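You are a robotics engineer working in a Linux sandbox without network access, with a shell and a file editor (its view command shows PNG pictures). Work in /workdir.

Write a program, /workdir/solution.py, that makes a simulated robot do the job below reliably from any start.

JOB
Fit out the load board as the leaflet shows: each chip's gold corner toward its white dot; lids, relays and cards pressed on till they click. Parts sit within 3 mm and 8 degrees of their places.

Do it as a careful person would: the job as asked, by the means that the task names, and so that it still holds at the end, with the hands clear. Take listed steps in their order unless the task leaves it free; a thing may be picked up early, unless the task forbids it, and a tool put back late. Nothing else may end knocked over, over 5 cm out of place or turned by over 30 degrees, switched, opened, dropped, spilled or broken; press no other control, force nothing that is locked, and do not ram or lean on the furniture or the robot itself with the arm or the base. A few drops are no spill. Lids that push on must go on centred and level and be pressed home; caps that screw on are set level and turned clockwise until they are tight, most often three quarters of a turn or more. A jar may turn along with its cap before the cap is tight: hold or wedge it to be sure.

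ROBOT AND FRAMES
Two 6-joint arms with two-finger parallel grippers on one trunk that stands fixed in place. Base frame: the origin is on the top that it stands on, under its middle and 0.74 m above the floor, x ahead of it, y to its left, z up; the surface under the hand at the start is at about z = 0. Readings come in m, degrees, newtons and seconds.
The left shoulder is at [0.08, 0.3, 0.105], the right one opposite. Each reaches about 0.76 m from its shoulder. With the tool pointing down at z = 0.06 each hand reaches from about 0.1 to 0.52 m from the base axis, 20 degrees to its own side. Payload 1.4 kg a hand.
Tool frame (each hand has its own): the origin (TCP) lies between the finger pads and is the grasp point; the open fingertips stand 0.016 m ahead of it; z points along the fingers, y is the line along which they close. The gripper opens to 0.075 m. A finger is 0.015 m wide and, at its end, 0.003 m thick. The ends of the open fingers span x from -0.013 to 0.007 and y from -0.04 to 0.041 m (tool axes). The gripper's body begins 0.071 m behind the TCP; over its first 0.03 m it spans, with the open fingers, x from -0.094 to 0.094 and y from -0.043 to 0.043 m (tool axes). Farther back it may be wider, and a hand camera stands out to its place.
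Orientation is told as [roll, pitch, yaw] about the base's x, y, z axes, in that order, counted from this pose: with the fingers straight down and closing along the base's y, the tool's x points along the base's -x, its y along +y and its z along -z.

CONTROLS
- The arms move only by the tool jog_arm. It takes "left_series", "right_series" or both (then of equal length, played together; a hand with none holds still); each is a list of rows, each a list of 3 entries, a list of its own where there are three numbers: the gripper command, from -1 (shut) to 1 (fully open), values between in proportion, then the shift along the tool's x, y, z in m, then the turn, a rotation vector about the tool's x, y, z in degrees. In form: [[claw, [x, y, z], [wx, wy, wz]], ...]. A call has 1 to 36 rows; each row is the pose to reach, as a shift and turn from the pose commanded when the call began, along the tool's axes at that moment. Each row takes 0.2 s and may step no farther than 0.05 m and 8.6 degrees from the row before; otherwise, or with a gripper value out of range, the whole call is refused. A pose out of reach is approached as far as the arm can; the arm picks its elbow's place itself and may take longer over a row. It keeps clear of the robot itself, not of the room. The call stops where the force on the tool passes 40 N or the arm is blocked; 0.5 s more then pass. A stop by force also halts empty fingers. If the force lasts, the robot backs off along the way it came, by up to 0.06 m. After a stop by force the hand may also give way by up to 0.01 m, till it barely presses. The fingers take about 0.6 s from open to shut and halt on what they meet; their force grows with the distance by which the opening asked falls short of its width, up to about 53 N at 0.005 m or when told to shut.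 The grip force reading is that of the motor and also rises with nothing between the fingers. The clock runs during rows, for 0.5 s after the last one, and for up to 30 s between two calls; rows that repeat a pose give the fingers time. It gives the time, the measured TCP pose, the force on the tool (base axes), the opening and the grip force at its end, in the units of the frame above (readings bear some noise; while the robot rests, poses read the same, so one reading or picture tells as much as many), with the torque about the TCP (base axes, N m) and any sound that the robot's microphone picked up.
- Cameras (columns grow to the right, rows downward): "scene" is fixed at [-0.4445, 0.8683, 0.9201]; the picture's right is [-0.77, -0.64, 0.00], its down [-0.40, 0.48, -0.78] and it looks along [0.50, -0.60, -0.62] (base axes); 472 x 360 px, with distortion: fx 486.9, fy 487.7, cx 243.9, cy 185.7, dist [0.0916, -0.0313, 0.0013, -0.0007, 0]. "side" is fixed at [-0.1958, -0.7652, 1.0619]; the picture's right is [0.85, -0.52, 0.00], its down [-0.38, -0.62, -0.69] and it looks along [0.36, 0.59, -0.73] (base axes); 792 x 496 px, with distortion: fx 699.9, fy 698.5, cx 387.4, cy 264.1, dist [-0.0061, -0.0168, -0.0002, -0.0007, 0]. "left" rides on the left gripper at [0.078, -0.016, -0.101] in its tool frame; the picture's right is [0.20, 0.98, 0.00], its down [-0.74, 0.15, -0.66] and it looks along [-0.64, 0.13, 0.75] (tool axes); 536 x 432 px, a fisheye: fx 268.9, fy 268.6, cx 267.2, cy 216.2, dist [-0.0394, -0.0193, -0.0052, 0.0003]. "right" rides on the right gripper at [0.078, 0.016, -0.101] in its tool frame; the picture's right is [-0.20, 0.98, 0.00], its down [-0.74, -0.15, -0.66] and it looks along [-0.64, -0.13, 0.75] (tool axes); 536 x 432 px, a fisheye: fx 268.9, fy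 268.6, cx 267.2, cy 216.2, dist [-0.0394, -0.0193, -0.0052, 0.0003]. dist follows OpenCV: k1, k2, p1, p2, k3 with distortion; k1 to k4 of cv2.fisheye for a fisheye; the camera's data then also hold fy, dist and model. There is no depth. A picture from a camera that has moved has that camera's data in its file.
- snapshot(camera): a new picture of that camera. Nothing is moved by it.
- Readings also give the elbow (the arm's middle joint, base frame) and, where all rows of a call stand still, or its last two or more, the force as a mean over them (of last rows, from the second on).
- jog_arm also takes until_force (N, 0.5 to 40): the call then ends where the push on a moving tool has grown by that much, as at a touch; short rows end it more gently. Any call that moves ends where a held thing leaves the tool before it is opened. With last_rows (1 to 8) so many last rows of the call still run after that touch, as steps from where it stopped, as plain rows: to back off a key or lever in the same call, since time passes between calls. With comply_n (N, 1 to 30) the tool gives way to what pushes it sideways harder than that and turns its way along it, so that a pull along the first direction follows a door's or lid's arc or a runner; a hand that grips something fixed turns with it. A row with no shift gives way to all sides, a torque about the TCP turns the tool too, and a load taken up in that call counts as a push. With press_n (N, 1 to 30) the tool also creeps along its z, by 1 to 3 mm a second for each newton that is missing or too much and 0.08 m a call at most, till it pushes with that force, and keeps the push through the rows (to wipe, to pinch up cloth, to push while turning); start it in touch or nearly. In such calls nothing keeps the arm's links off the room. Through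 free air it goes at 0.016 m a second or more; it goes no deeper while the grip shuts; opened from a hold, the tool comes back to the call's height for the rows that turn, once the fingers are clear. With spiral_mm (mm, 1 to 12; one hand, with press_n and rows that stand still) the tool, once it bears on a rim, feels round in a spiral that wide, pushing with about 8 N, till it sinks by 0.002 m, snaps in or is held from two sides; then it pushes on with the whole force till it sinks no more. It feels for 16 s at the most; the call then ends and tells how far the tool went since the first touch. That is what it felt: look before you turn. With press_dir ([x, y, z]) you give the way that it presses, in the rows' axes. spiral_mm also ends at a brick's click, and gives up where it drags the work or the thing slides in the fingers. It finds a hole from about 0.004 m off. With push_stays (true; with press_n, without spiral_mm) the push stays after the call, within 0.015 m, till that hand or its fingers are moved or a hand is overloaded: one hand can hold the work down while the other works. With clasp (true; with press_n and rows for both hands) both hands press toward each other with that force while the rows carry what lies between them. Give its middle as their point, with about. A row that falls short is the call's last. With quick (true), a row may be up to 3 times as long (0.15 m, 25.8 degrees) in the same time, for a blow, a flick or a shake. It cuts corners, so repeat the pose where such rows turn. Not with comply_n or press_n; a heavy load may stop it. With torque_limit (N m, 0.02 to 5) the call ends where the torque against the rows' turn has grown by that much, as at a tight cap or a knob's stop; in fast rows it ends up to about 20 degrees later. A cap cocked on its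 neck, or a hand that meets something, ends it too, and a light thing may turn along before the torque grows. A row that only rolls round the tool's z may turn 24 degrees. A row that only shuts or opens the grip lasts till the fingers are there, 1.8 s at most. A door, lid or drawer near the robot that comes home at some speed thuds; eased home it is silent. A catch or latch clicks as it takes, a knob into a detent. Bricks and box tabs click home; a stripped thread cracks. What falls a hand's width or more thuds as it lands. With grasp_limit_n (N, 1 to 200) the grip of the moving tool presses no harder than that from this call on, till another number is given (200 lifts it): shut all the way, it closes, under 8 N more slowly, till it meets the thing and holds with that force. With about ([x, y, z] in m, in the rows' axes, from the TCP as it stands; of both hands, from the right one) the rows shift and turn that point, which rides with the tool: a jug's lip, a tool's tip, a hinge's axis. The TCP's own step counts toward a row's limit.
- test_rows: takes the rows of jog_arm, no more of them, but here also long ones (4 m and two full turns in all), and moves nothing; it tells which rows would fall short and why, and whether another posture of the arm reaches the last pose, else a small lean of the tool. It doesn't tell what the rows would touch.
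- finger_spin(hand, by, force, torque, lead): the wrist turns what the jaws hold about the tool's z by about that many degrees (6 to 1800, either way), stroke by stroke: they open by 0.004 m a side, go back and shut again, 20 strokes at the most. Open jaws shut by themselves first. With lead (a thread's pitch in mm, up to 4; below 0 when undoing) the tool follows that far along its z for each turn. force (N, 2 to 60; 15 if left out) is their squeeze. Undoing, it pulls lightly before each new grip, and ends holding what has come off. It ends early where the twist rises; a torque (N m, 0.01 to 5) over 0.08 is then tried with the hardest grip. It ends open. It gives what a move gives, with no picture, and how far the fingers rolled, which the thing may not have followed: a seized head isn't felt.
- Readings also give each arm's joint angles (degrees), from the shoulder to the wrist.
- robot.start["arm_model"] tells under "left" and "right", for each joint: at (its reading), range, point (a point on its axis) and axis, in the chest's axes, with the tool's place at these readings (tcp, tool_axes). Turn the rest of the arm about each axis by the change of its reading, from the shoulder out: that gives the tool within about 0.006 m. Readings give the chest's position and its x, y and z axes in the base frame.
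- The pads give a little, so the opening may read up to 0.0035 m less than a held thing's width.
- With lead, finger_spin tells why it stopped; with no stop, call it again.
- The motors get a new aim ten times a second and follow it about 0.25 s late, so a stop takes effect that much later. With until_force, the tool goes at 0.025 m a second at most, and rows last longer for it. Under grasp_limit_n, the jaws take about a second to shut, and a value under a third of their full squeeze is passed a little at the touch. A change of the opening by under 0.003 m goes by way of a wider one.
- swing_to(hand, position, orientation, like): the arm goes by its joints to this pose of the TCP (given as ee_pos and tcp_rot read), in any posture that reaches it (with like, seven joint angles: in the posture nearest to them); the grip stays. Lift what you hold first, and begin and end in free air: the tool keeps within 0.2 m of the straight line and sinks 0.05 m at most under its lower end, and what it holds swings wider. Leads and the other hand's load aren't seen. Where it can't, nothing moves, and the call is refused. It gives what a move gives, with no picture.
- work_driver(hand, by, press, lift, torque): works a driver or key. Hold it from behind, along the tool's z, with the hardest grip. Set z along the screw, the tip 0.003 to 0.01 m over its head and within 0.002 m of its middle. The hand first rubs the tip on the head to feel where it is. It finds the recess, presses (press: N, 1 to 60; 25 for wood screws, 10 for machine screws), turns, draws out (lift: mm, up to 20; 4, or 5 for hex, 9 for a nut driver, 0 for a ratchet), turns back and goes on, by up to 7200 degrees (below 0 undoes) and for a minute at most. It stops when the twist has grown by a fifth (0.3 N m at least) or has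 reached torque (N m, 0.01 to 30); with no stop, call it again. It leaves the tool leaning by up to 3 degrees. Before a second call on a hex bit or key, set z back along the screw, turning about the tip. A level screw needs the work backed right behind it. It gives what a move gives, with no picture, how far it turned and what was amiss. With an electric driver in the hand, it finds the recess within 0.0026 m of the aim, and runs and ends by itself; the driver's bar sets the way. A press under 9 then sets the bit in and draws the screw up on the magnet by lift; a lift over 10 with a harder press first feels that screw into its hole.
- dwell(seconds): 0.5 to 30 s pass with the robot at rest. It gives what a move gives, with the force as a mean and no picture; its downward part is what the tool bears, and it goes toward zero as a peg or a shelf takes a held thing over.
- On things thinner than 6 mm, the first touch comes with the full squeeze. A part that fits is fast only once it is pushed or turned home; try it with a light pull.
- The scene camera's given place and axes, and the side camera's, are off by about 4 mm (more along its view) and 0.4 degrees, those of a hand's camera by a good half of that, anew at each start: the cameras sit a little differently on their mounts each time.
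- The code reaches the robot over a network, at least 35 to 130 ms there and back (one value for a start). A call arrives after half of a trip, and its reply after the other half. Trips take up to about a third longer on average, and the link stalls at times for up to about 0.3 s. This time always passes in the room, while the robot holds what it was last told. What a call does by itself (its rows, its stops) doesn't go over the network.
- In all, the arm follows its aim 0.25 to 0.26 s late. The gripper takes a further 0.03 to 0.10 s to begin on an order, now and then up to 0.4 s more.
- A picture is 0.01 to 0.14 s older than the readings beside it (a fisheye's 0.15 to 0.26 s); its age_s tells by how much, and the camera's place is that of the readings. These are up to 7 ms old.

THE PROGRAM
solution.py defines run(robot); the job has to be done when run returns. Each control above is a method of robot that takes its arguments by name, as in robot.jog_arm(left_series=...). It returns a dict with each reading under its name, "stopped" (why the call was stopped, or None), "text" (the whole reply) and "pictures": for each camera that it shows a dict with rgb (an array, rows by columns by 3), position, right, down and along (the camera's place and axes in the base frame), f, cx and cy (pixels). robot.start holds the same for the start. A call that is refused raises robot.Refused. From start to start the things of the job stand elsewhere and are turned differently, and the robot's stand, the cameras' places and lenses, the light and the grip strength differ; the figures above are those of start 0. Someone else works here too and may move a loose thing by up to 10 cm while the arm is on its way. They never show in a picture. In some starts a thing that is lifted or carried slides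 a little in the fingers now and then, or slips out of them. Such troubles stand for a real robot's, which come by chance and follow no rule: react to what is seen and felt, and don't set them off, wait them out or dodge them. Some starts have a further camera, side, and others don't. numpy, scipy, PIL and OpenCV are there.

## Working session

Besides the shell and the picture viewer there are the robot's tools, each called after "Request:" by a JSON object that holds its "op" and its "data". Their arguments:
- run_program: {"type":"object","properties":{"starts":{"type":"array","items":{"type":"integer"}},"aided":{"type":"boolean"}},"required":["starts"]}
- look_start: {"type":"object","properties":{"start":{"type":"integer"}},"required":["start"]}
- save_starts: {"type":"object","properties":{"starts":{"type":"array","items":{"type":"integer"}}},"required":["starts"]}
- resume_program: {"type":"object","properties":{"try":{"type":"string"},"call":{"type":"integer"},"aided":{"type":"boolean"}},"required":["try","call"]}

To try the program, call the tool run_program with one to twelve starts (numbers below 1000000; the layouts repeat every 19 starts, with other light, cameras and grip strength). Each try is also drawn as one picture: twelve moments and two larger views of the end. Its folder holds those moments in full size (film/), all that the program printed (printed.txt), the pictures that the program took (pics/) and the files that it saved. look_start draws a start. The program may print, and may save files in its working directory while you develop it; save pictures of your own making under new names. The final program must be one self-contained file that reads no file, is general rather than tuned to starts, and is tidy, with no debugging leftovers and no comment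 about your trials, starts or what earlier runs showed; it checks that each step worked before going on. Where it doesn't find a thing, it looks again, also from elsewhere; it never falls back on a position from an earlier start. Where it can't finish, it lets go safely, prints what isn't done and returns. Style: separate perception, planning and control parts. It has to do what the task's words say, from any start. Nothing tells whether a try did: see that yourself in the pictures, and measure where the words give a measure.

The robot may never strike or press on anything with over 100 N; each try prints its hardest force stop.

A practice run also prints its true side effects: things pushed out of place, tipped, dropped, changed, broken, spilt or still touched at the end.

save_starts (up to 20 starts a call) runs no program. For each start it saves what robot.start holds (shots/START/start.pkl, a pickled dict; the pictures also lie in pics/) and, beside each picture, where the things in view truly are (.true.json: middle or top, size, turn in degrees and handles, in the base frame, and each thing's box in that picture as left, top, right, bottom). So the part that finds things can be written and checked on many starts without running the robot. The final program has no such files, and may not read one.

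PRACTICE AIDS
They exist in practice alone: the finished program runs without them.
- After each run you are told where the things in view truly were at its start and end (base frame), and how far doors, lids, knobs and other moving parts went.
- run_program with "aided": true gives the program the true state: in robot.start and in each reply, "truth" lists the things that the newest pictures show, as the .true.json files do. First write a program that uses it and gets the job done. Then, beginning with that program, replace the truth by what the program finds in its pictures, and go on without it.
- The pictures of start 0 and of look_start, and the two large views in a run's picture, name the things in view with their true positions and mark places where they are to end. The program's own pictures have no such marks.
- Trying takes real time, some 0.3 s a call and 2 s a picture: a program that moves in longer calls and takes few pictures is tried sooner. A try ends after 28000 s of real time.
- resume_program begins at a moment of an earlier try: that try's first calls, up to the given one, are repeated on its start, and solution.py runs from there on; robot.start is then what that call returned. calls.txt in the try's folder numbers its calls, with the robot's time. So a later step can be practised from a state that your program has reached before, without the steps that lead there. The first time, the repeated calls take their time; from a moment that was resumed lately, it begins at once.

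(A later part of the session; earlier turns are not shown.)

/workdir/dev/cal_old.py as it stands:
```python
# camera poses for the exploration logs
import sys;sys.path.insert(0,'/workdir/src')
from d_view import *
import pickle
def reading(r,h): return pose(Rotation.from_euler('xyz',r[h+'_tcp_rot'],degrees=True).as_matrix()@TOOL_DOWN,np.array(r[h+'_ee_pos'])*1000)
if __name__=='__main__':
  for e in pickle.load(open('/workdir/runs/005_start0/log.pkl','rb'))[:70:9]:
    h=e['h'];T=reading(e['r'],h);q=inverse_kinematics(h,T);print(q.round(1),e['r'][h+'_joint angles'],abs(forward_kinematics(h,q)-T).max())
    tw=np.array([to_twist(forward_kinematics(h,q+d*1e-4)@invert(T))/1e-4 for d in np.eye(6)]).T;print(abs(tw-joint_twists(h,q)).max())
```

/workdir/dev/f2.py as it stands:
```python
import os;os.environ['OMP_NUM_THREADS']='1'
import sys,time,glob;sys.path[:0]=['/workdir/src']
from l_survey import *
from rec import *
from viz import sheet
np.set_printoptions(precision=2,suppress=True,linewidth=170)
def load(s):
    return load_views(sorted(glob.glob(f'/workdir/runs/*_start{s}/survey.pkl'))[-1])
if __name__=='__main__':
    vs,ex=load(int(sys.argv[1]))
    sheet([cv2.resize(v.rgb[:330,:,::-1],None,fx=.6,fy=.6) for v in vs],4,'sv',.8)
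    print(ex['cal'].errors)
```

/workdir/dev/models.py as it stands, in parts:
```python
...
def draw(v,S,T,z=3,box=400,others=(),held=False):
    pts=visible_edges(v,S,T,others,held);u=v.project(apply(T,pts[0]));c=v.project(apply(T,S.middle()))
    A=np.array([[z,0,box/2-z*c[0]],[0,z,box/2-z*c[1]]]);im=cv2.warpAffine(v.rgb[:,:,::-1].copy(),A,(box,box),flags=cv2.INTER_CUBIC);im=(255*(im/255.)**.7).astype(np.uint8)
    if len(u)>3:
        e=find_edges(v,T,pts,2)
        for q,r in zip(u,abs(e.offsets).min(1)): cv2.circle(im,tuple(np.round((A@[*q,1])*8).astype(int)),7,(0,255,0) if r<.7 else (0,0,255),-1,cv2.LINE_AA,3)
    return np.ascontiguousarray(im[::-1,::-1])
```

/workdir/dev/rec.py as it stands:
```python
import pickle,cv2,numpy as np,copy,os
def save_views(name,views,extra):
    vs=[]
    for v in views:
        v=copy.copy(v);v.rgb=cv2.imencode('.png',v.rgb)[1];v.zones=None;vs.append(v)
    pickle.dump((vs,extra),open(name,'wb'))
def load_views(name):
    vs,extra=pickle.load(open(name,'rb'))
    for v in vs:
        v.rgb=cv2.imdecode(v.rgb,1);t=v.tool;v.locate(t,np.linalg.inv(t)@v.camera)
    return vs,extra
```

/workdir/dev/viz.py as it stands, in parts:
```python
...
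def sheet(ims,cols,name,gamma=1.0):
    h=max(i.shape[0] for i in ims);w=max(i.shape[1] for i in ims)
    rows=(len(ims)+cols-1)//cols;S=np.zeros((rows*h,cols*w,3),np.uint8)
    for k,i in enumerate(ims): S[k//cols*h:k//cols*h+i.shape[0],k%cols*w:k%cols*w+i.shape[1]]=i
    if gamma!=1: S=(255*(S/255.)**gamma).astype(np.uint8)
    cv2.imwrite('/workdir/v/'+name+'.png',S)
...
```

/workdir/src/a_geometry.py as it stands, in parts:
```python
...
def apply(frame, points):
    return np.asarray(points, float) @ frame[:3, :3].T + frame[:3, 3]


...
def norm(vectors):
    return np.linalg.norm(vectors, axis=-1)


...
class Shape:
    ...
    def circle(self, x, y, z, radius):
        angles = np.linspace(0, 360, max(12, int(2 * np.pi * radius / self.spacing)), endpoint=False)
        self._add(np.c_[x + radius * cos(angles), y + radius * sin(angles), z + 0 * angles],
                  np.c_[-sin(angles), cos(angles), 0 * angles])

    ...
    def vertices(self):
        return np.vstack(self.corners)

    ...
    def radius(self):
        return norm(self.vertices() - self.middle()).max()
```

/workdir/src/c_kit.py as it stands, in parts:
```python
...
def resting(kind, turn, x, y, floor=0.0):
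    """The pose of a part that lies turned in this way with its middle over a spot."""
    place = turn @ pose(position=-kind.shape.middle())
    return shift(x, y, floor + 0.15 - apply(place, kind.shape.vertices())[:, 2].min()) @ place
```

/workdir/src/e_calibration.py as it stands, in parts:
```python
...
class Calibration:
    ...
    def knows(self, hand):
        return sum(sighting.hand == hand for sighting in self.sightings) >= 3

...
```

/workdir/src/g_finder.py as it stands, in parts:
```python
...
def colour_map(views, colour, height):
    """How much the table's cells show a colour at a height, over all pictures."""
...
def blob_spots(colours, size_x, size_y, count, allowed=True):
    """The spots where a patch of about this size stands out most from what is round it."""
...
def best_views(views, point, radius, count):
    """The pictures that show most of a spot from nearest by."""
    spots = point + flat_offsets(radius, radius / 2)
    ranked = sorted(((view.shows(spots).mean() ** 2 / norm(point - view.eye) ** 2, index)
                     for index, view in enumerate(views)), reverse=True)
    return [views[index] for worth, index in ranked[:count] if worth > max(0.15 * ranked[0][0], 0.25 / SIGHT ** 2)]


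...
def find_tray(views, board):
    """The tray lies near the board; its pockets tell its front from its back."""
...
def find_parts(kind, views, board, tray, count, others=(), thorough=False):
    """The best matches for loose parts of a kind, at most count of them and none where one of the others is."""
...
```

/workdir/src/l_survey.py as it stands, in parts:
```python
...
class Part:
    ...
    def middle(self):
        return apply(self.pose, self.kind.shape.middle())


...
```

Request:
{"op": "run_program", "data": {"starts": [11,12,13,14,15,16,17,18], "aided": true}}

```text
start 11: the program ran to its end; ended at 98 s after 50 calls; force stops 0; side effects: none; picture: runs/011_start11/film.png
truly, at the start (base frame, m): contact block middle [0.094, 0.113, 0.009], turned 125.0 degrees; chip nest middle [0.237, 0.229, 0.007], turned 49.0 degrees; set-up chip middle [0.297, -0.258, 0.025], turned -90.0 degrees; heat sink middle [0.45, 0.048, 0.014], turned -96.0 degrees; contact block middle [0.45, 0.179, 0.009], turned -120.0 degrees; chip nest middle [0.337, 0.212, 0.007], turned 85.0 degrees; set-up chip middle [0.297, -0.306, 0.025], turned 0.0 degrees; heat sink middle [0.185, -0.365, 0.014], turned 157.0 degrees; socket lid middle [0.306, 0.362, 0.005], turned 161.0 degrees; socket lid middle [0.586, 0.313, 0.005], turned -107.0 degrees; orange relay middle [0.178, 0.034, 0.015], turned -18.0 degrees; white relay middle [0.036, -0.149, 0.015], turned -167.0 degrees; orange relay middle [0.443, -0.165, 0.015], turned -54.0 degrees; orange relay middle [0.554, -0.291, 0.015], turned 62.0 degrees; red plug-in card middle [0.131, -0.18, 0.004], turned 8.0 degrees; yellow plug-in card middle [0.416, -0.074, 0.004], turned -172.0 degrees
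truly, at the end (base frame, m): contact block middle [0.094, 0.113, 0.009], turned 125.0 degrees; chip nest middle [0.237, 0.229, 0.007], turned 49.0 degrees; set-up chip middle [0.297, -0.258, 0.025], turned -90.0 degrees; heat sink middle [0.45, 0.048, 0.014], turned -96.0 degrees; contact block middle [0.45, 0.179, 0.009], turned -120.0 degrees; chip nest middle [0.337, 0.212, 0.007], turned 85.0 degrees; set-up chip middle [0.297, -0.306, 0.025], turned 0.0 degrees; heat sink middle [0.185, -0.365, 0.014], turned 157.0 degrees; socket lid middle [0.306, 0.362, 0.005], turned 161.0 degrees; socket lid middle [0.586, 0.313, 0.005], turned -107.0 degrees; orange relay middle [0.178, 0.034, 0.015], turned -18.0 degrees; white relay middle [0.036, -0.149, 0.015], turned -167.0 degrees; orange relay middle [0.443, -0.165, 0.015], turned -54.0 degrees; orange relay middle [0.554, -0.291, 0.015], turned 62.0 degrees; red plug-in card middle [0.131, -0.18, 0.004], turned 8.0 degrees; yellow plug-in card middle [0.416, -0.074, 0.004], turned -172.0 degrees
22 {'right': 6, 'left': 6} [301.38 -25.67  14.3 ] 100 11 [0.11 0.43 0.41 0.34 0.33 0.42] 132

start 12: the program ran to its end; ended at 143 s after 62 calls; force stops 0; side effects: none; picture: runs/011_start12/film.png
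truly, at the start (base frame, m): contact block middle [0.064, 0.133, 0.009], turned 110.0 degrees; chip nest middle [0.1, 0.506, 0.007], turned -102.0 degrees; set-up chip middle [0.247, -0.008, 0.025], turned -90.0 degrees; heat sink middle [0.41, 0.032, 0.014], turned 128.0 degrees; contact block middle [0.261, 0.501, 0.009], turned 100.0 degrees; chip nest middle [0.279, 0.613, 0.007], turned 163.0 degrees; set-up chip middle [0.247, -0.056, 0.025], turned 0.0 degrees; heat sink middle [0.237, -0.144, 0.014], turned 78.0 degrees; socket lid middle [0.404, 0.284, 0.005], turned -87.0 degrees; socket lid middle [0.374, 0.425, 0.005], turned -115.0 degrees; orange relay middle [0.223, 0.387, 0.015], turned 139.0 degrees; white relay middle [0.346, 0.232, 0.015], turned 32.0 degrees; orange relay middle [0.287, -0.15, 0.015], turned -90.0 degrees; orange relay middle [0.513, -0.099, 0.015], turned 80.0 degrees; red plug-in card middle [0.139, 0.003, 0.004], turned 18.0 degrees; yellow plug-in card middle [0.061, -0.135, 0.004], turned -138.0 degrees
truly, at the end (base frame, m): contact block middle [0.064, 0.133, 0.009], turned 110.0 degrees; chip nest middle [0.1, 0.506, 0.007], turned -102.0 degrees; set-up chip middle [0.247, -0.008, 0.025], turned -90.0 degrees; heat sink middle [0.41, 0.032, 0.014], turned 128.0 degrees; contact block middle [0.261, 0.501, 0.009], turned 100.0 degrees; chip nest middle [0.279, 0.613, 0.007], turned 163.0 degrees; set-up chip middle [0.247, -0.056, 0.025], turned 0.0 degrees; heat sink middle [0.237, -0.144, 0.014], turned 78.0 degrees; socket lid middle [0.404, 0.284, 0.005], turned -87.0 degrees; socket lid middle [0.374, 0.425, 0.005], turned -115.0 degrees; orange relay middle [0.223, 0.387, 0.015], turned 139.0 degrees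; white relay middle [0.346, 0.232, 0.015], turned 32.0 degrees; orange relay middle [0.287, -0.15, 0.015], turned -90.0 degrees; orange relay middle [0.513, -0.099, 0.015], turned 80.0 degrees; red plug-in card middle [0.139, 0.003, 0.004], turned 18.0 degrees; yellow plug-in card middle [0.061, -0.135, 0.004], turned -138.0 degrees
25 {'right': 6, 'left': 6} [249.51 224.63  14.3 ] 129 17 [0.19 0.41 0.47 0.35 0.3  0.39] 137

start 13: the program ran to its end; ended at 99 s after 50 calls; force stops 0; side effects: none; picture: runs/011_start13/film.png
truly, at the start (base frame, m): contact block middle [0.422, -0.011, 0.009], turned 119.0 degrees; chip nest middle [0.495, 0.229, 0.007], turned 139.0 degrees; set-up chip middle [0.297, -0.308, 0.025], turned -90.0 degrees; heat sink middle [0.427, -0.116, 0.014], turned -152.0 degrees; contact block middle [0.159, 0.101, 0.009], turned 148.0 degrees; chip nest middle [0.308, 0.131, 0.007], turned 114.0 degrees; set-up chip middle [0.297, -0.356, 0.025], turned 0.0 degrees; heat sink middle [0.403, -0.487, 0.014], turned -164.0 degrees; socket lid middle [0.375, 0.348, 0.005], turned -55.0 degrees; socket lid middle [0.136, -0.128, 0.005], turned -111.0 degrees; orange relay middle [0.399, -0.197, 0.015], turned 1.0 degrees; white relay middle [0.107, -0.382, 0.015], turned 56.0 degrees; orange relay middle [0.438, -0.178, 0.015], turned 80.0 degrees; orange relay middle [0.132, -0.247, 0.015], turned 72.0 degrees; red plug-in card middle [0.467, -0.374, 0.004], turned -167.0 degrees; yellow plug-in card middle [0.293, -0.474, 0.004], turned 71.0 degrees
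truly, at the end (base frame, m): contact block middle [0.422, -0.011, 0.009], turned 119.0 degrees; chip nest middle [0.495, 0.229, 0.007], turned 139.0 degrees; set-up chip middle [0.297, -0.308, 0.025], turned -90.0 degrees; heat sink middle [0.427, -0.116, 0.014], turned -152.0 degrees; contact block middle [0.159, 0.101, 0.009], turned 148.0 degrees; chip nest middle [0.308, 0.131, 0.007], turned 114.0 degrees; set-up chip middle [0.297, -0.356, 0.025], turned 0.0 degrees; heat sink middle [0.403, -0.487, 0.014], turned -164.0 degrees; socket lid middle [0.375, 0.348, 0.005], turned -55.0 degrees; socket lid middle [0.136, -0.128, 0.005], turned -111.0 degrees; orange relay middle [0.399, -0.197, 0.015], turned 1.0 degrees; white relay middle [0.107, -0.382, 0.015], turned 56.0 degrees; orange relay middle [0.438, -0.178, 0.015], turned 80.0 degrees; orange relay middle [0.132, -0.247, 0.015], turned 72.0 degrees; red plug-in card middle [0.467, -0.374, 0.004], turned -167.0 degrees; yellow plug-in card middle [0.293, -0.474, 0.004], turned 71.0 degrees
21 {'right': 6, 'left': 6} [287.6  -74.39  14.3 ] 96 9 [0.14 0.3  0.33 0.29 0.28 0.28] 131

start 14: the program ran to its end; ended at 110 s after 47 calls; force stops 0; side effects: none; picture: runs/011_start14/film.png
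truly, at the start (base frame, m): contact block middle [0.1, 0.638, 0.009], turned -95.0 degrees; chip nest middle [0.497, 0.683, 0.007], turned -75.0 degrees; set-up chip middle [0.297, 0.142, 0.025], turned -90.0 degrees; heat sink middle [0.46, 0.077, 0.014], turned -174.0 degrees; contact block middle [0.22, 0.663, 0.009], turned -161.0 degrees; chip nest middle [0.159, 0.498, 0.007], turned -95.0 degrees; set-up chip middle [0.297, 0.094, 0.025], turned 0.0 degrees; heat sink middle [0.102, 0.075, 0.014], turned -21.0 degrees; socket lid middle [0.293, 0.649, 0.005], turned 96.0 degrees; socket lid middle [0.334, 0.814, 0.005], turned 76.0 degrees; orange relay middle [0.46, 0.392, 0.015], turned 13.0 degrees; white relay middle [0.404, 0.384, 0.015], turned -39.0 degrees; orange relay middle [0.371, 0.55, 0.015], turned -2.0 degrees; orange relay middle [0.132, 0.193, 0.015], turned 39.0 degrees; red plug-in card middle [0.206, 0.207, 0.011], turned -59.0 degrees; yellow plug-in card middle [0.439, -0.023, 0.004], turned -171.0 degrees
truly, at the end (base frame, m): contact block middle [0.1, 0.638, 0.009], turned -95.0 degrees; chip nest middle [0.497, 0.683, 0.007], turned -75.0 degrees; set-up chip middle [0.297, 0.142, 0.025], turned -90.0 degrees; heat sink middle [0.46, 0.077, 0.014], turned -174.0 degrees; contact block middle [0.22, 0.663, 0.009], turned -161.0 degrees; chip nest middle [0.159, 0.498, 0.007], turned -95.0 degrees; set-up chip middle [0.297, 0.094, 0.025], turned 0.0 degrees; heat sink middle [0.102, 0.075, 0.014], turned -21.0 degrees; socket lid middle [0.293, 0.649, 0.005], turned 96.0 degrees; socket lid middle [0.334, 0.814, 0.005], turned 76.0 degrees; orange relay middle [0.46, 0.392, 0.015], turned 13.0 degrees; white relay middle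 [0.404, 0.384, 0.015], turned -39.0 degrees; orange relay middle [0.371, 0.55, 0.015], turned -2.0 degrees; orange relay middle [0.132, 0.193, 0.015], turned 39.0 degrees; red plug-in card middle [0.206, 0.207, 0.011], turned -59.0 degrees; yellow plug-in card middle [0.439, -0.023, 0.004], turned -171.0 degrees
20 {'right': 4, 'left': 4} [282.91 377.56  14.3 ] 120 21 [0.11 0.24 0.26 0.28 0.24 0.26] 130

start 15: the program ran to its end; ended at 107 s after 53 calls; force stops 0; side effects: none; picture: runs/011_start15/film.png
truly, at the start (base frame, m): contact block middle [0.422, 0.163, 0.009], turned -61.0 degrees; chip nest middle [0.4, 0.551, 0.007], turned 117.0 degrees; set-up chip middle [0.297, -0.058, 0.025], turned -90.0 degrees; heat sink middle [0.136, 0.059, 0.014], turned -21.0 degrees; contact block middle [0.492, 0.422, 0.009], turned -138.0 degrees; chip nest middle [0.081, 0.153, 0.007], turned 16.0 degrees; set-up chip middle [0.297, -0.106, 0.025], turned 0.0 degrees; heat sink middle [0.299, 0.016, 0.014], turned 69.0 degrees; socket lid middle [0.317, 0.412, 0.005], turned 122.0 degrees; socket lid middle [0.196, 0.485, 0.005], turned -162.0 degrees; orange relay middle [0.167, 0.226, 0.015], turned -21.0 degrees; white relay middle [0.437, -0.071, 0.015], turned 85.0 degrees; orange relay middle [0.423, -0.211, 0.015], turned 25.0 degrees; orange relay middle [0.423, 0.055, 0.015], turned -173.0 degrees; red plug-in card middle [0.019, -0.163, 0.004], turned 83.0 degrees; yellow plug-in card middle [0.099, -0.023, 0.004], turned -32.0 degrees
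truly, at the end (base frame, m): contact block middle [0.422, 0.163, 0.009], turned -61.0 degrees; chip nest middle [0.4, 0.551, 0.007], turned 117.0 degrees; set-up chip middle [0.297, -0.058, 0.025], turned -90.0 degrees; heat sink middle [0.136, 0.059, 0.014], turned -21.0 degrees; contact block middle [0.492, 0.422, 0.009], turned -138.0 degrees; chip nest middle [0.081, 0.153, 0.007], turned 16.0 degrees; set-up chip middle [0.297, -0.106, 0.025], turned 0.0 degrees; heat sink middle [0.299, 0.016, 0.014], turned 69.0 degrees; socket lid middle [0.317, 0.412, 0.005], turned 122.0 degrees; socket lid middle [0.196, 0.485, 0.005], turned -162.0 degrees; orange relay middle [0.167, 0.226, 0.015], turned -21.0 degrees; white relay middle [0.437, -0.071, 0.015], turned 85.0 degrees; orange relay middle [0.423, -0.211, 0.015], turned 25.0 degrees; orange relay middle [0.423, 0.055, 0.015], turned -173.0 degrees; red plug-in card middle [0.019, -0.163, 0.004], turned 83.0 degrees; yellow plug-in card middle [0.099, -0.023, 0.004], turned -32.0 degrees
23 {'right': 6, 'left': 4} [305.99 170.35  14.3 ] 119 16 [0.17 0.3  0.3  0.34 0.32 0.37] 133

start 16: the program ran to its end; ended at 125 s after 53 calls; force stops 0; side effects: none; picture: runs/011_start16/film.png
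truly, at the start (base frame, m): contact block middle [0.115, 0.622, 0.009], turned 81.0 degrees; chip nest middle [0.191, 0.73, 0.007], turned -20.0 degrees; set-up chip middle [0.297, 0.142, 0.025], turned -90.0 degrees; heat sink middle [0.095, 0.024, 0.014], turned 78.0 degrees; contact block middle [0.41, 0.683, 0.009], turned 168.0 degrees; chip nest middle [0.442, 0.783, 0.007], turned 171.0 degrees; set-up chip middle [0.297, 0.094, 0.025], turned 0.0 degrees; heat sink middle [0.463, 0.014, 0.014], turned -7.0 degrees; socket lid middle [0.4, 0.579, 0.005], turned 109.0 degrees; socket lid middle [0.301, 0.575, 0.005], turned -50.0 degrees; orange relay middle [0.441, 0.29, 0.015], turned -98.0 degrees; white relay middle [0.462, 0.161, 0.015], turned 157.0 degrees; orange relay middle [0.158, 0.153, 0.015], turned -105.0 degrees; orange relay middle [0.164, 0.241, 0.015], turned 131.0 degrees; red plug-in card middle [0.39, 0.078, 0.028], turned 0.0 degrees; yellow plug-in card middle [0.386, 0.469, 0.004], turned 177.0 degrees
truly, at the end (base frame, m): contact block middle [0.115, 0.622, 0.009], turned 81.0 degrees; chip nest middle [0.191, 0.73, 0.007], turned -20.0 degrees; set-up chip middle [0.297, 0.142, 0.025], turned -90.0 degrees; heat sink middle [0.095, 0.024, 0.014], turned 78.0 degrees; contact block middle [0.41, 0.683, 0.009], turned 168.0 degrees; chip nest middle [0.442, 0.783, 0.007], turned 171.0 degrees; set-up chip middle [0.297, 0.094, 0.025], turned 0.0 degrees; heat sink middle [0.463, 0.014, 0.014], turned -7.0 degrees; socket lid middle [0.4, 0.579, 0.005], turned 109.0 degrees; socket lid middle [0.301, 0.575, 0.005], turned -50.0 degrees; orange relay middle [0.441, 0.29, 0.015], turned -98.0 degrees; white relay middle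 [0.462, 0.161, 0.015], turned 157.0 degrees; orange relay middle [0.158, 0.153, 0.015], turned -105.0 degrees; orange relay middle [0.164, 0.241, 0.015], turned 131.0 degrees; red plug-in card middle [0.39, 0.078, 0.028], turned 0.0 degrees; yellow plug-in card middle [0.386, 0.469, 0.004], turned 177.0 degrees
22 {'right': 3, 'left': 5} [284.06 378.92  14.3 ] 132 23 [0.2  0.29 0.34 0.28 0.28 0.24] 133

start 17: the program ran to its end; ended at 93 s after 45 calls; force stops 0; side effects: none; picture: runs/011_start17/film.png
truly, at the start (base frame, m): contact block middle [0.417, 0.363, 0.009], turned 115.0 degrees; chip nest middle [0.226, 0.694, 0.007], turned 41.0 degrees; set-up chip middle [0.289, 0.128, 0.025], turned -89.0 degrees; heat sink middle [0.267, -0.03, 0.014], turned 11.0 degrees; contact block middle [0.112, 0.688, 0.009], turned 141.0 degrees; chip nest middle [0.143, 0.538, 0.007], turned 170.0 degrees; set-up chip middle [0.29, 0.08, 0.025], turned 1.0 degrees; heat sink middle [0.39, 0.201, 0.014], turned 37.0 degrees; socket lid middle [0.431, 0.562, 0.005], turned 64.0 degrees; socket lid middle [0.13, 0.426, 0.005], turned 21.0 degrees; orange relay middle [0.447, 0.086, 0.011], turned 51.0 degrees; white relay middle [0.433, 0.151, 0.008], turned 76.0 degrees; orange relay middle [0.163, 0.157, 0.015], turned -111.0 degrees; orange relay middle [0.157, 0.34, 0.015], turned -106.0 degrees; red plug-in card middle [0.195, 0.015, 0.004], turned -163.0 degrees; yellow plug-in card middle [0.511, 0.058, 0.004], turned 148.0 degrees
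truly, at the end (base frame, m): contact block middle [0.417, 0.363, 0.009], turned 115.0 degrees; chip nest middle [0.226, 0.694, 0.007], turned 41.0 degrees; set-up chip middle [0.289, 0.128, 0.025], turned -89.0 degrees; heat sink middle [0.267, -0.03, 0.014], turned 11.0 degrees; contact block middle [0.112, 0.688, 0.009], turned 141.0 degrees; chip nest middle [0.143, 0.538, 0.007], turned 170.0 degrees; set-up chip middle [0.29, 0.08, 0.025], turned 1.0 degrees; heat sink middle [0.39, 0.201, 0.014], turned 37.0 degrees; socket lid middle [0.431, 0.562, 0.005], turned 64.0 degrees; socket lid middle [0.13, 0.426, 0.005], turned 21.0 degrees; orange relay middle [0.447, 0.086, 0.011], turned 51.0 degrees; white relay middle [0.433, 0.151, 0.008], turned 76.0 degrees; orange relay middle [0.163, 0.157, 0.015], turned -111.0 degrees; orange relay middle [0.157, 0.34, 0.015], turned -106.0 degrees; red plug-in card middle [0.195, 0.015, 0.004], turned -163.0 degrees; yellow plug-in card middle [0.511, 0.058, 0.004], turned 148.0 degrees
19 {'right': 3, 'left': 6} [293.25 374.77  14.3 ] 95 12 [0.18 0.32 0.34 0.26 0.22 0.27] 128

start 18: the program ran to its end; ended at 97 s after 51 calls; force stops 0; side effects: none; picture: runs/011_start18/film.png
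truly, at the start (base frame, m): contact block middle [0.375, 0.221, 0.009], turned -13.0 degrees; chip nest middle [0.275, 0.196, 0.007], turned -158.0 degrees; set-up chip middle [0.297, -0.258, 0.025], turned -90.0 degrees; heat sink middle [0.438, -0.062, 0.014], turned 131.0 degrees; contact block middle [0.136, 0.037, 0.009], turned 72.0 degrees; chip nest middle [0.169, 0.275, 0.007], turned 113.0 degrees; set-up chip middle [0.297, -0.306, 0.025], turned 0.0 degrees; heat sink middle [0.2, -0.388, 0.014], turned -98.0 degrees; socket lid middle [0.356, 0.326, 0.005], turned 169.0 degrees; socket lid middle [0.418, 0.137, 0.005], turned -141.0 degrees; orange relay middle [0.113, -0.088, 0.015], turned -141.0 degrees; white relay middle [0.179, -0.182, 0.015], turned 25.0 degrees; orange relay middle [0.389, -0.025, 0.015], turned 67.0 degrees; orange relay middle [0.528, -0.304, 0.015], turned -50.0 degrees; red plug-in card middle [0.49, -0.381, 0.004], turned 162.0 degrees; yellow plug-in card middle [0.282, -0.382, 0.012], turned 62.0 degrees
truly, at the end (base frame, m): contact block middle [0.375, 0.221, 0.009], turned -13.0 degrees; chip nest middle [0.275, 0.196, 0.007], turned -158.0 degrees; set-up chip middle [0.297, -0.258, 0.025], turned -90.0 degrees; heat sink middle [0.438, -0.062, 0.014], turned 131.0 degrees; contact block middle [0.136, 0.037, 0.009], turned 72.0 degrees; chip nest middle [0.169, 0.275, 0.007], turned 113.0 degrees; set-up chip middle [0.297, -0.306, 0.025], turned 0.0 degrees; heat sink middle [0.2, -0.388, 0.014], turned -98.0 degrees; socket lid middle [0.356, 0.326, 0.005], turned 169.0 degrees; socket lid middle [0.418, 0.137, 0.005], turned -141.0 degrees; orange relay middle [0.113, -0.088, 0.015], turned -141.0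 degrees; white relay middle [0.179, -0.182, 0.015], turned 25.0 degrees; orange relay middle [0.389, -0.025, 0.015], turned 67.0 degrees; orange relay middle [0.528, -0.304, 0.015], turned -50.0 degrees; red plug-in card middle [0.49, -0.381, 0.004], turned 162.0 degrees; yellow plug-in card middle [0.282, -0.382, 0.012], turned 62.0 degrees
22 {'right': 6, 'left': 5} [282.01 -31.89  14.3 ] 104 12 [0.18 0.2  0.27 0.29 0.17 0.35] 132
```

```bash
cd /workdir/dev; python f3.py 11 12 13 14 15 16 17 18; cat > f5.py <<'E'
from f2 import *
from base import truth
import json
KINDS=[BLOCK,NEST,CHIP,LID,SINK,ORANGE_RELAY,WHITE_RELAY,RED_CARD,YELLOW_CARD]
TN={'chip':'set-up chip','red card':'red plug-in card','yellow card':'yellow plug-in card'}
def alltruth(s):
    T=[]
    for f in glob.glob(f'/workdir/shots/{s}/pics/*.true.json'):
        for t in json.load(open(f))['things']:
            if not any(u['name']==t['name'] and norm(np.array(u['centre'])-t['centre'])<.003 for u in T): T.append(t)
    return T
def one(s):
    vs,ex=load_views(f'sv/{s}.pkl');cal=ex['cal'];vs=[v for v in vs if cal.knows(v.hand)]
    t=time.time();tr=find_tray(vs,cal.board);T=alltruth(s);out=f'{s} tray {tr.quality:.2f}'
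    others=[(BOARD,cal.board),(TRAY,tr.pose)];R=[]
    for k in KINDS:
        n=sum(st.kind is k for st in STEPS);ms=find_parts(k,vs,cal.board,tr.pose,n+1,others)
        tt=np.array([u['centre'] for u in T if u['name']==TN.get(k.name,k.name)]).reshape(-1,3)*1000
        for i,m in enumerate(ms):
            c=apply(m.pose,k.shape.middle());d=tt-c;d=d[norm(d).argmin()] if len(d) else np.ones(3)*99;R.append((k,i<n,m,d))
    off=np.median([d for k,ok,m,d in R if norm(d)<25],0)*(1,1,0)
    for k in KINDS:
        out+=' | '+k.name[:3]+k.name[-1]
        for kk,ok,m,d in R:
            if kk is k: e=norm(d-off);out+=' %s%.2f'%('' if ok else '/',m.quality)+('' if (e<6 if ok else e>20) else '(!%d)'%e)
    print(out,round(time.time()-t),'s',flush=True)
    pickle.dump((tr,[(k.name,ok,m) for k,ok,m,d in R]),open(f'sv/found{s}.pkl','wb'))
if __name__=='__main__':
    from multiprocessing import Pool
    Pool(2).map(one,[int(a) for a in sys.argv[1:]] or range(19),1)
E
python f5.py
```

```text
11 LRRRRRRRLLLLLL........ 0.78 0.73 14 [276. -16.] [301.17 -26.09] [0.47 0.47 0.34 0.14 0.26 0.07] 6 [array([-3. ,  1.2,  1. ]), array([-2.7, -1.3,  1.4])]
12 L.....RRRRRRLLLLLL....... 0.77 0.72 13 [256. 232.] [249.46 224.64] [0.36 0.23 0.28 0.1  0.19 0.1 ] 9 [array([-1.2, -1.5, -0.3]), array([-3.1,  0.9, -0.8])]
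13 LRRRRRRRLLLLLL....... 0.77 0.77 14 [296. -72.] [287.35 -74.34] [0.17 0.29 0.25 0.13 0.17 0.08] 4 [array([-1.5,  1.7,  1.9]), array([1.3, 0.2, 0.6])]
15 L.RRRRRRLLLLLL......... 0.77 0.72 13 [292. 188.] [305.26 170.93] [0.58 0.29 0.38 0.12 0.28 0.06] 7 [array([-5.5,  0.6, -0.8]), array([-0.9, -2. ,  2.4])]
14 L.rRRRRlLLLLL....L.. 0.76 0.76 12 [304. 368.] [282.67 377.58] [0.48 0.61 0.5  0.17 0.14 0.1 ] 16 [array([ 2.1, -1.1, -3.1]), array([ 0.3,  1.6, -3.2])]
17 L.RRRRlLLLLLL...L.. 0.76 0.77 13 [300. 376.] [292.72 374.27] [0.52 0.6  0.3  0.26 0.16 0.12] 9 [array([-1.3,  0.2, -0.6]), array([-0.4, -0.6,  0.3])]
16 L.L..r.RRRLLLLLL...... 0.77 0.73 11 [292. 352.] [284.2  378.99] [0.35 0.48 0.5  0.18 0.16 0.11] 17 [array([-0.3,  3.9, -1.8]), array([1.1, 1.1, 1.9])]
18 LRRRRRRRLLLLLL........ 0.74 0.76 14 [288.  -4.] [282.34 -31.86] [0.32 0.46 0.51 0.13 0.26 0.15] 8 [array([-0.4, -2.4,  4.2]), array([ 3. , -2. , -0.2])]
1 tray 2.34 | conk 2.39 2.26 /1.01 | chit 2.22 2.08 | chip 1.87 1.81 /1.44 | socd 2.39 2.31 /1.17 | heak 2.43 2.23 /1.21 | oray 2.30 2.05 1.98 /1.16 | whiy 2.14 /1.22 | redd 1.63(!9) /1.13 | yeld 2.22 33 s
0 tray 2.26 | conk 2.39 2.31 /0.87 | chit 2.33 2.31 | chip 1.93 1.89 /1.28 | socd 2.25 2.20 /1.15 | heak 2.16 1.99 /1.11 | oray 2.15 1.92 1.32 /1.12 | whiy 2.06 /1.55 | redd 2.24 /1.29 | yeld 2.22 37 s
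2 tray 2.53 | conk 2.46 2.20 | chit 2.45 2.14 | chip 1.97 1.93 /1.45 | socd 2.36 2.26 /1.11 | heak 2.31 1.73 /1.19 | oray 2.12 2.04 1.85 /1.14 | whiy 2.54 /1.30 | redd 2.13 /0.86 | yeld 2.35 /0.86 34 s
3 tray 2.25 | conk 2.42 2.28 | chit 2.41 2.28 | chip 1.91 1.86 /1.32 | socd 2.42 2.41 /1.14 | heak 2.19 2.15 /1.13 | oray 2.14 2.09 2.08 /1.13 | whiy 1.43(!422) /1.34 | redd 2.07 /1.17 | yeld 2.22 33 s
4 tray 2.19 | conk 2.27 2.22 /1.00 | chit 2.23 2.22 | chip 1.95 1.71 /1.53 | socd 2.19 2.14 /1.44 | heak 2.33 1.95 /1.18 | oray 2.32 1.89 1.55(!25) /1.51 | whiy 2.30(!18) /2.19(!2) | redd 1.59(!7) | yeld 2.18 /0.65 25 s
5 tray 2.34 | conk 2.28 2.25 /0.70 | chit 2.32 2.22 | chip 2.03 1.93 /1.28 | socd 2.28 2.02 /1.21 | heak 2.15 2.00 /1.10 | oray 2.12 2.01 2.00 /1.27 | whiy 2.04 /1.25 | redd 2.09 /1.30 | yeld 2.26 35 s
6 tray 2.36 | conk 2.32 2.20 /1.02 | chit 2.37 2.28 | chip 1.92 1.86 /1.21 | socd 2.36 2.27 /1.26 | heak 2.15 2.08 /1.17 | oray 2.13 2.12 1.92 /1.08 | whiy 2.28 /1.26 | redd 2.20 /1.10 | yeld 1.98 /0.69 37 s
7 tray 2.26 | conk 2.48 2.31 | chit 2.15 2.06 | chip 1.93 1.87 /1.34 | socd 2.21 2.14 /1.12 | heak 2.10 1.57 /1.16 | oray 2.13 2.05 1.92 /1.22 | whiy 2.37 /1.38 | redd 2.17 /1.05 | yeld 2.22 37 s
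8 tray 2.39 | conk 2.45 2.08 /0.85 | chit 2.40 2.30 | chip 1.81 1.74 /1.33 | socd 2.37 2.12 /1.13 | heak 2.26 2.05 /1.12 | oray 2.18 1.98 1.98(!226) /1.10 | whiy 2.37 /1.34 | redd 2.14 /0.91 | yeld 2.25 /0.76 34 s
9 tray 2.35 | conk 2.33 2.17 /0.96 | chit 2.23 2.16 | chip 1.95 1.78 /1.46 | socd 2.45 2.32 /1.36 | heak 2.33 2.10 /1.38 | oray 2.28 2.24 2.19 /1.18 | whiy 2.01 /1.53 | redd 2.07 /1.15 | yeld 2.16 34 s
10 tray 2.20 | conk 2.34 2.30 /0.88 | chit 2.23 2.15 | chip 2.01 1.89 /1.30 | socd 2.33 2.29 /1.29 | heak 2.26 1.44(!403) /1.09 | oray 2.12 2.08 1.99 /1.08 | whiy 2.40 /1.16 | redd 2.20 /1.14 | yeld 2.34 /0.71 35 s
11 tray 2.47 | conk 2.16 2.14 /0.85 | chit 2.32 2.24 | chip 1.95 1.89 /1.41 | socd 2.38 2.11 /1.25 | heak 2.24 2.16 /1.12 | oray 2.12 2.06 2.03 /1.21 | whiy 1.92 /1.33 | redd 2.00 /1.11 | yeld 2.40 35 s
12 tray 2.41 | conk 2.32 2.01 /0.97 | chit 2.31 2.30 /0.89 | chip 1.84 1.79 /1.31 | socd 2.39 2.23 /1.15 | heak 2.35 2.09 /1.16 | oray 1.95 1.88 1.82 /1.15 | whiy 2.38 /1.32 | redd 1.92 /1.07 | yeld 2.13 43 s
13 tray 2.39 | conk 2.33 2.11 /0.85 | chit 2.31 2.29 | chip 1.99 1.98 /1.34 | socd 2.39 2.30 /1.20 | heak 2.29 2.11 /1.12 | oray 2.20 2.11 2.02 /1.09 | whiy 2.02 /1.38 | redd 2.23 /1.15 | yeld 2.36 42 s
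14 tray 2.44 | conk 2.29 2.22 /0.87 | chit 2.35 2.26 | chip 2.15 1.97 /1.44 | socd 2.40 2.25 /1.37 | heak 2.24 1.93 /1.20 | oray 2.25 2.17 1.83 /1.13 | whiy 2.40 /1.52 | redd 2.09 /1.20 | yeld 2.15 /0.66 66 s
15 tray 2.29 | conk 2.35 2.00 /1.06 | chit 2.17 2.03 | chip 1.91 1.78 /1.21 | socd 2.31 2.13 /1.31 | heak 2.35 2.22 /1.21 | oray 2.25 2.11 1.90 /1.19 | whiy 2.33 /1.50 | redd 2.14 /1.07 | yeld 2.24 66 s
16 tray 2.32 | conk 2.17 1.99 /1.05 | chit 2.13 2.09 /0.77 | chip 2.12 2.00 /1.44 | socd 2.26 2.25 /1.44 | heak 2.24 2.03 /1.16 | oray 2.13 2.09 1.88 /1.07 | whiy 2.02 /1.26 | redd 2.24 /2.04 | yeld 2.22 /1.36 77 s
17 tray 2.26 | conk 2.31 2.18 /0.90 | chit 2.35 2.16 | chip 2.19 2.09 /1.39 | socd 2.31 2.27 /1.57 | heak 2.23 1.31(!267) /1.14 | oray 2.13 2.02 1.99 /1.29 | whiy 1.78 /1.59 | redd 2.16 /1.29 | yeld 2.25 79 s
18 tray 2.41 | conk 2.24 2.23 /0.84 | chit 2.30 2.24 | chip 1.99 1.93 /1.31 | socd 2.32 2.29 /1.27 | heak 2.38 2.35 /1.21 | oray 2.21 2.03 1.93 /1.13 | whiy 2.18 /1.27 | redd 2.06 /1.04 | yeld 2.46 65 s
```

```bash
cd /workdir/dev; cat > f6.py <<'E'
from f5 import *
from models import draw
ims=[]
for s,k,p in((1,RED_CARD,(352,-412,4)),(4,RED_CARD,(431,-17,4)),(3,WHITE_RELAY,(77,111,15)),(4,ORANGE_RELAY,(188,34,11)),(4,WHITE_RELAY,(131,112,15)),(10,SINK,(310,-172,14)),(17,SINK,(267,-30,14)),(0,ORANGE_RELAY,(566,-146,15)),(7,SINK,(348,-105,18)),(16,RED_CARD,(390,78,28))):
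    vs,ex=load_views(f'sv/{s}.pkl');tr,F=pickle.load(open(f'sv/found{s}.pkl','rb'));p=np.array(p,float)
    ms=[m for n,ok,m in F if n==k.name and norm(apply(m.pose,k.shape.middle())-p)<40]
    P=ms[0].pose if ms else resting(k,k.lies[0],*p[:2])
    bv=best_views(vs,p,k.shape.radius(),3);print(s,k.name,[(v.hand,round(norm(v.eye-p))) for v in bv],len(ms))
    row=[draw(v,k.shape,P,3,210) for v in bv];ims+=row+[np.zeros((210,210,3),np.uint8)]*(3-len(row))
sheet(ims,6,'sv')
E
python f6.py
```

```text
1 red card [('right', 278), ('right', 295), ('right', 320)] 1
4 red card [('right', 287), ('right', 356), ('right', 451)] 1
3 white relay [('right', 299), ('right', 347), ('left', 353)] 0
4 orange relay [('right', 229), ('right', 234), ('right', 239)] 1
4 white relay [('right', 251), ('right', 252), ('right', 264)] 2
10 heat sink [('right', 251), ('right', 268), ('right', 297)] 0
17 heat sink [('right', 280), ('right', 302), ('right', 328)] 1
0 orange relay [('right', 351), ('left', 481), ('left', 491)] 1
7 heat sink [('right', 262), ('left', 273), ('left', 298)] 1
16 red card [('right', 302), ('right', 343), ('right', 326)] 2
```

View /workdir/v/sv.png

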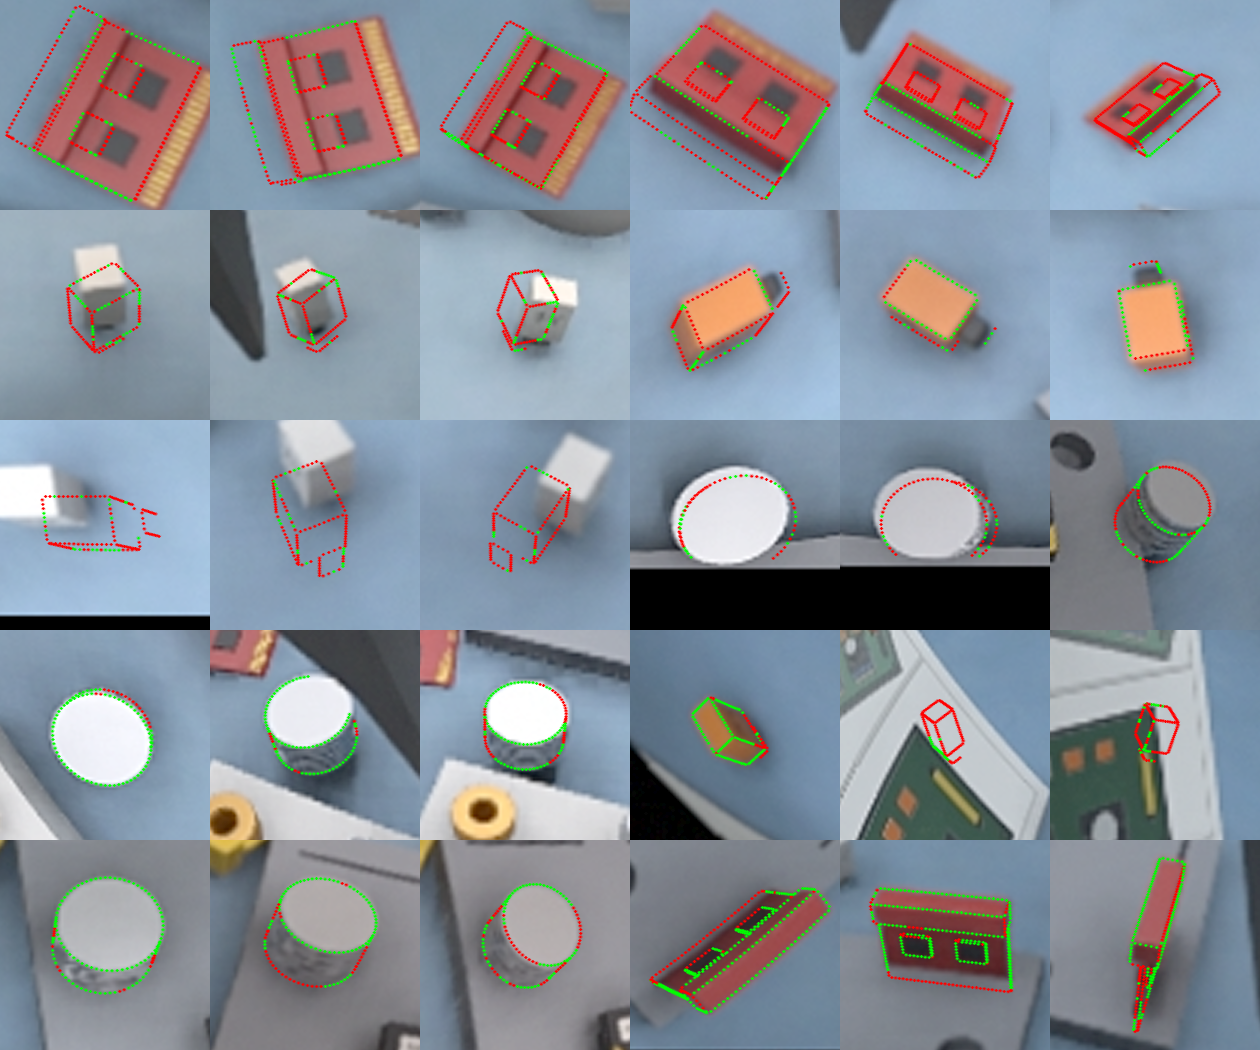

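```bash
cd /workdir/dev; cat > f6.py <<'E'
from f5 import *
ims=[]
for s,k,p in((3,WHITE_RELAY,(77,111,15)),(10,SINK,(310,-172,14)),(17,SINK,(267,-30,14))):
    vs,ex=load_views(f'sv/{s}.pkl');height=apply(resting(k,k.lies[0],0,0),k.shape.vertices())[:,2].max()*.65
    c=colour_map(vs,k.colour,height);size=1.15*k.shape.radius()
    im=cv2.cvtColor((255*c).astype(np.uint8),cv2.COLOR_GRAY2BGR);im=cv2.resize(im,None,fx=2,fy=2,interpolation=0)
    f=lambda q:tuple((2*(np.array(q[:2])-MAP_CELLS[0,0,:2])/4)[::-1].astype(int).tolist())
    for i,q in enumerate(blob_spots(c,size,size,25)): cv2.putText(im,str(i),f(q),0,.4,(0,255,0))
    cv2.circle(im,f(p),14,(0,0,255));ims.append(im[:380])
sheet(ims,1,'sv')
E
python f6.py
```

```text
(no output)
```

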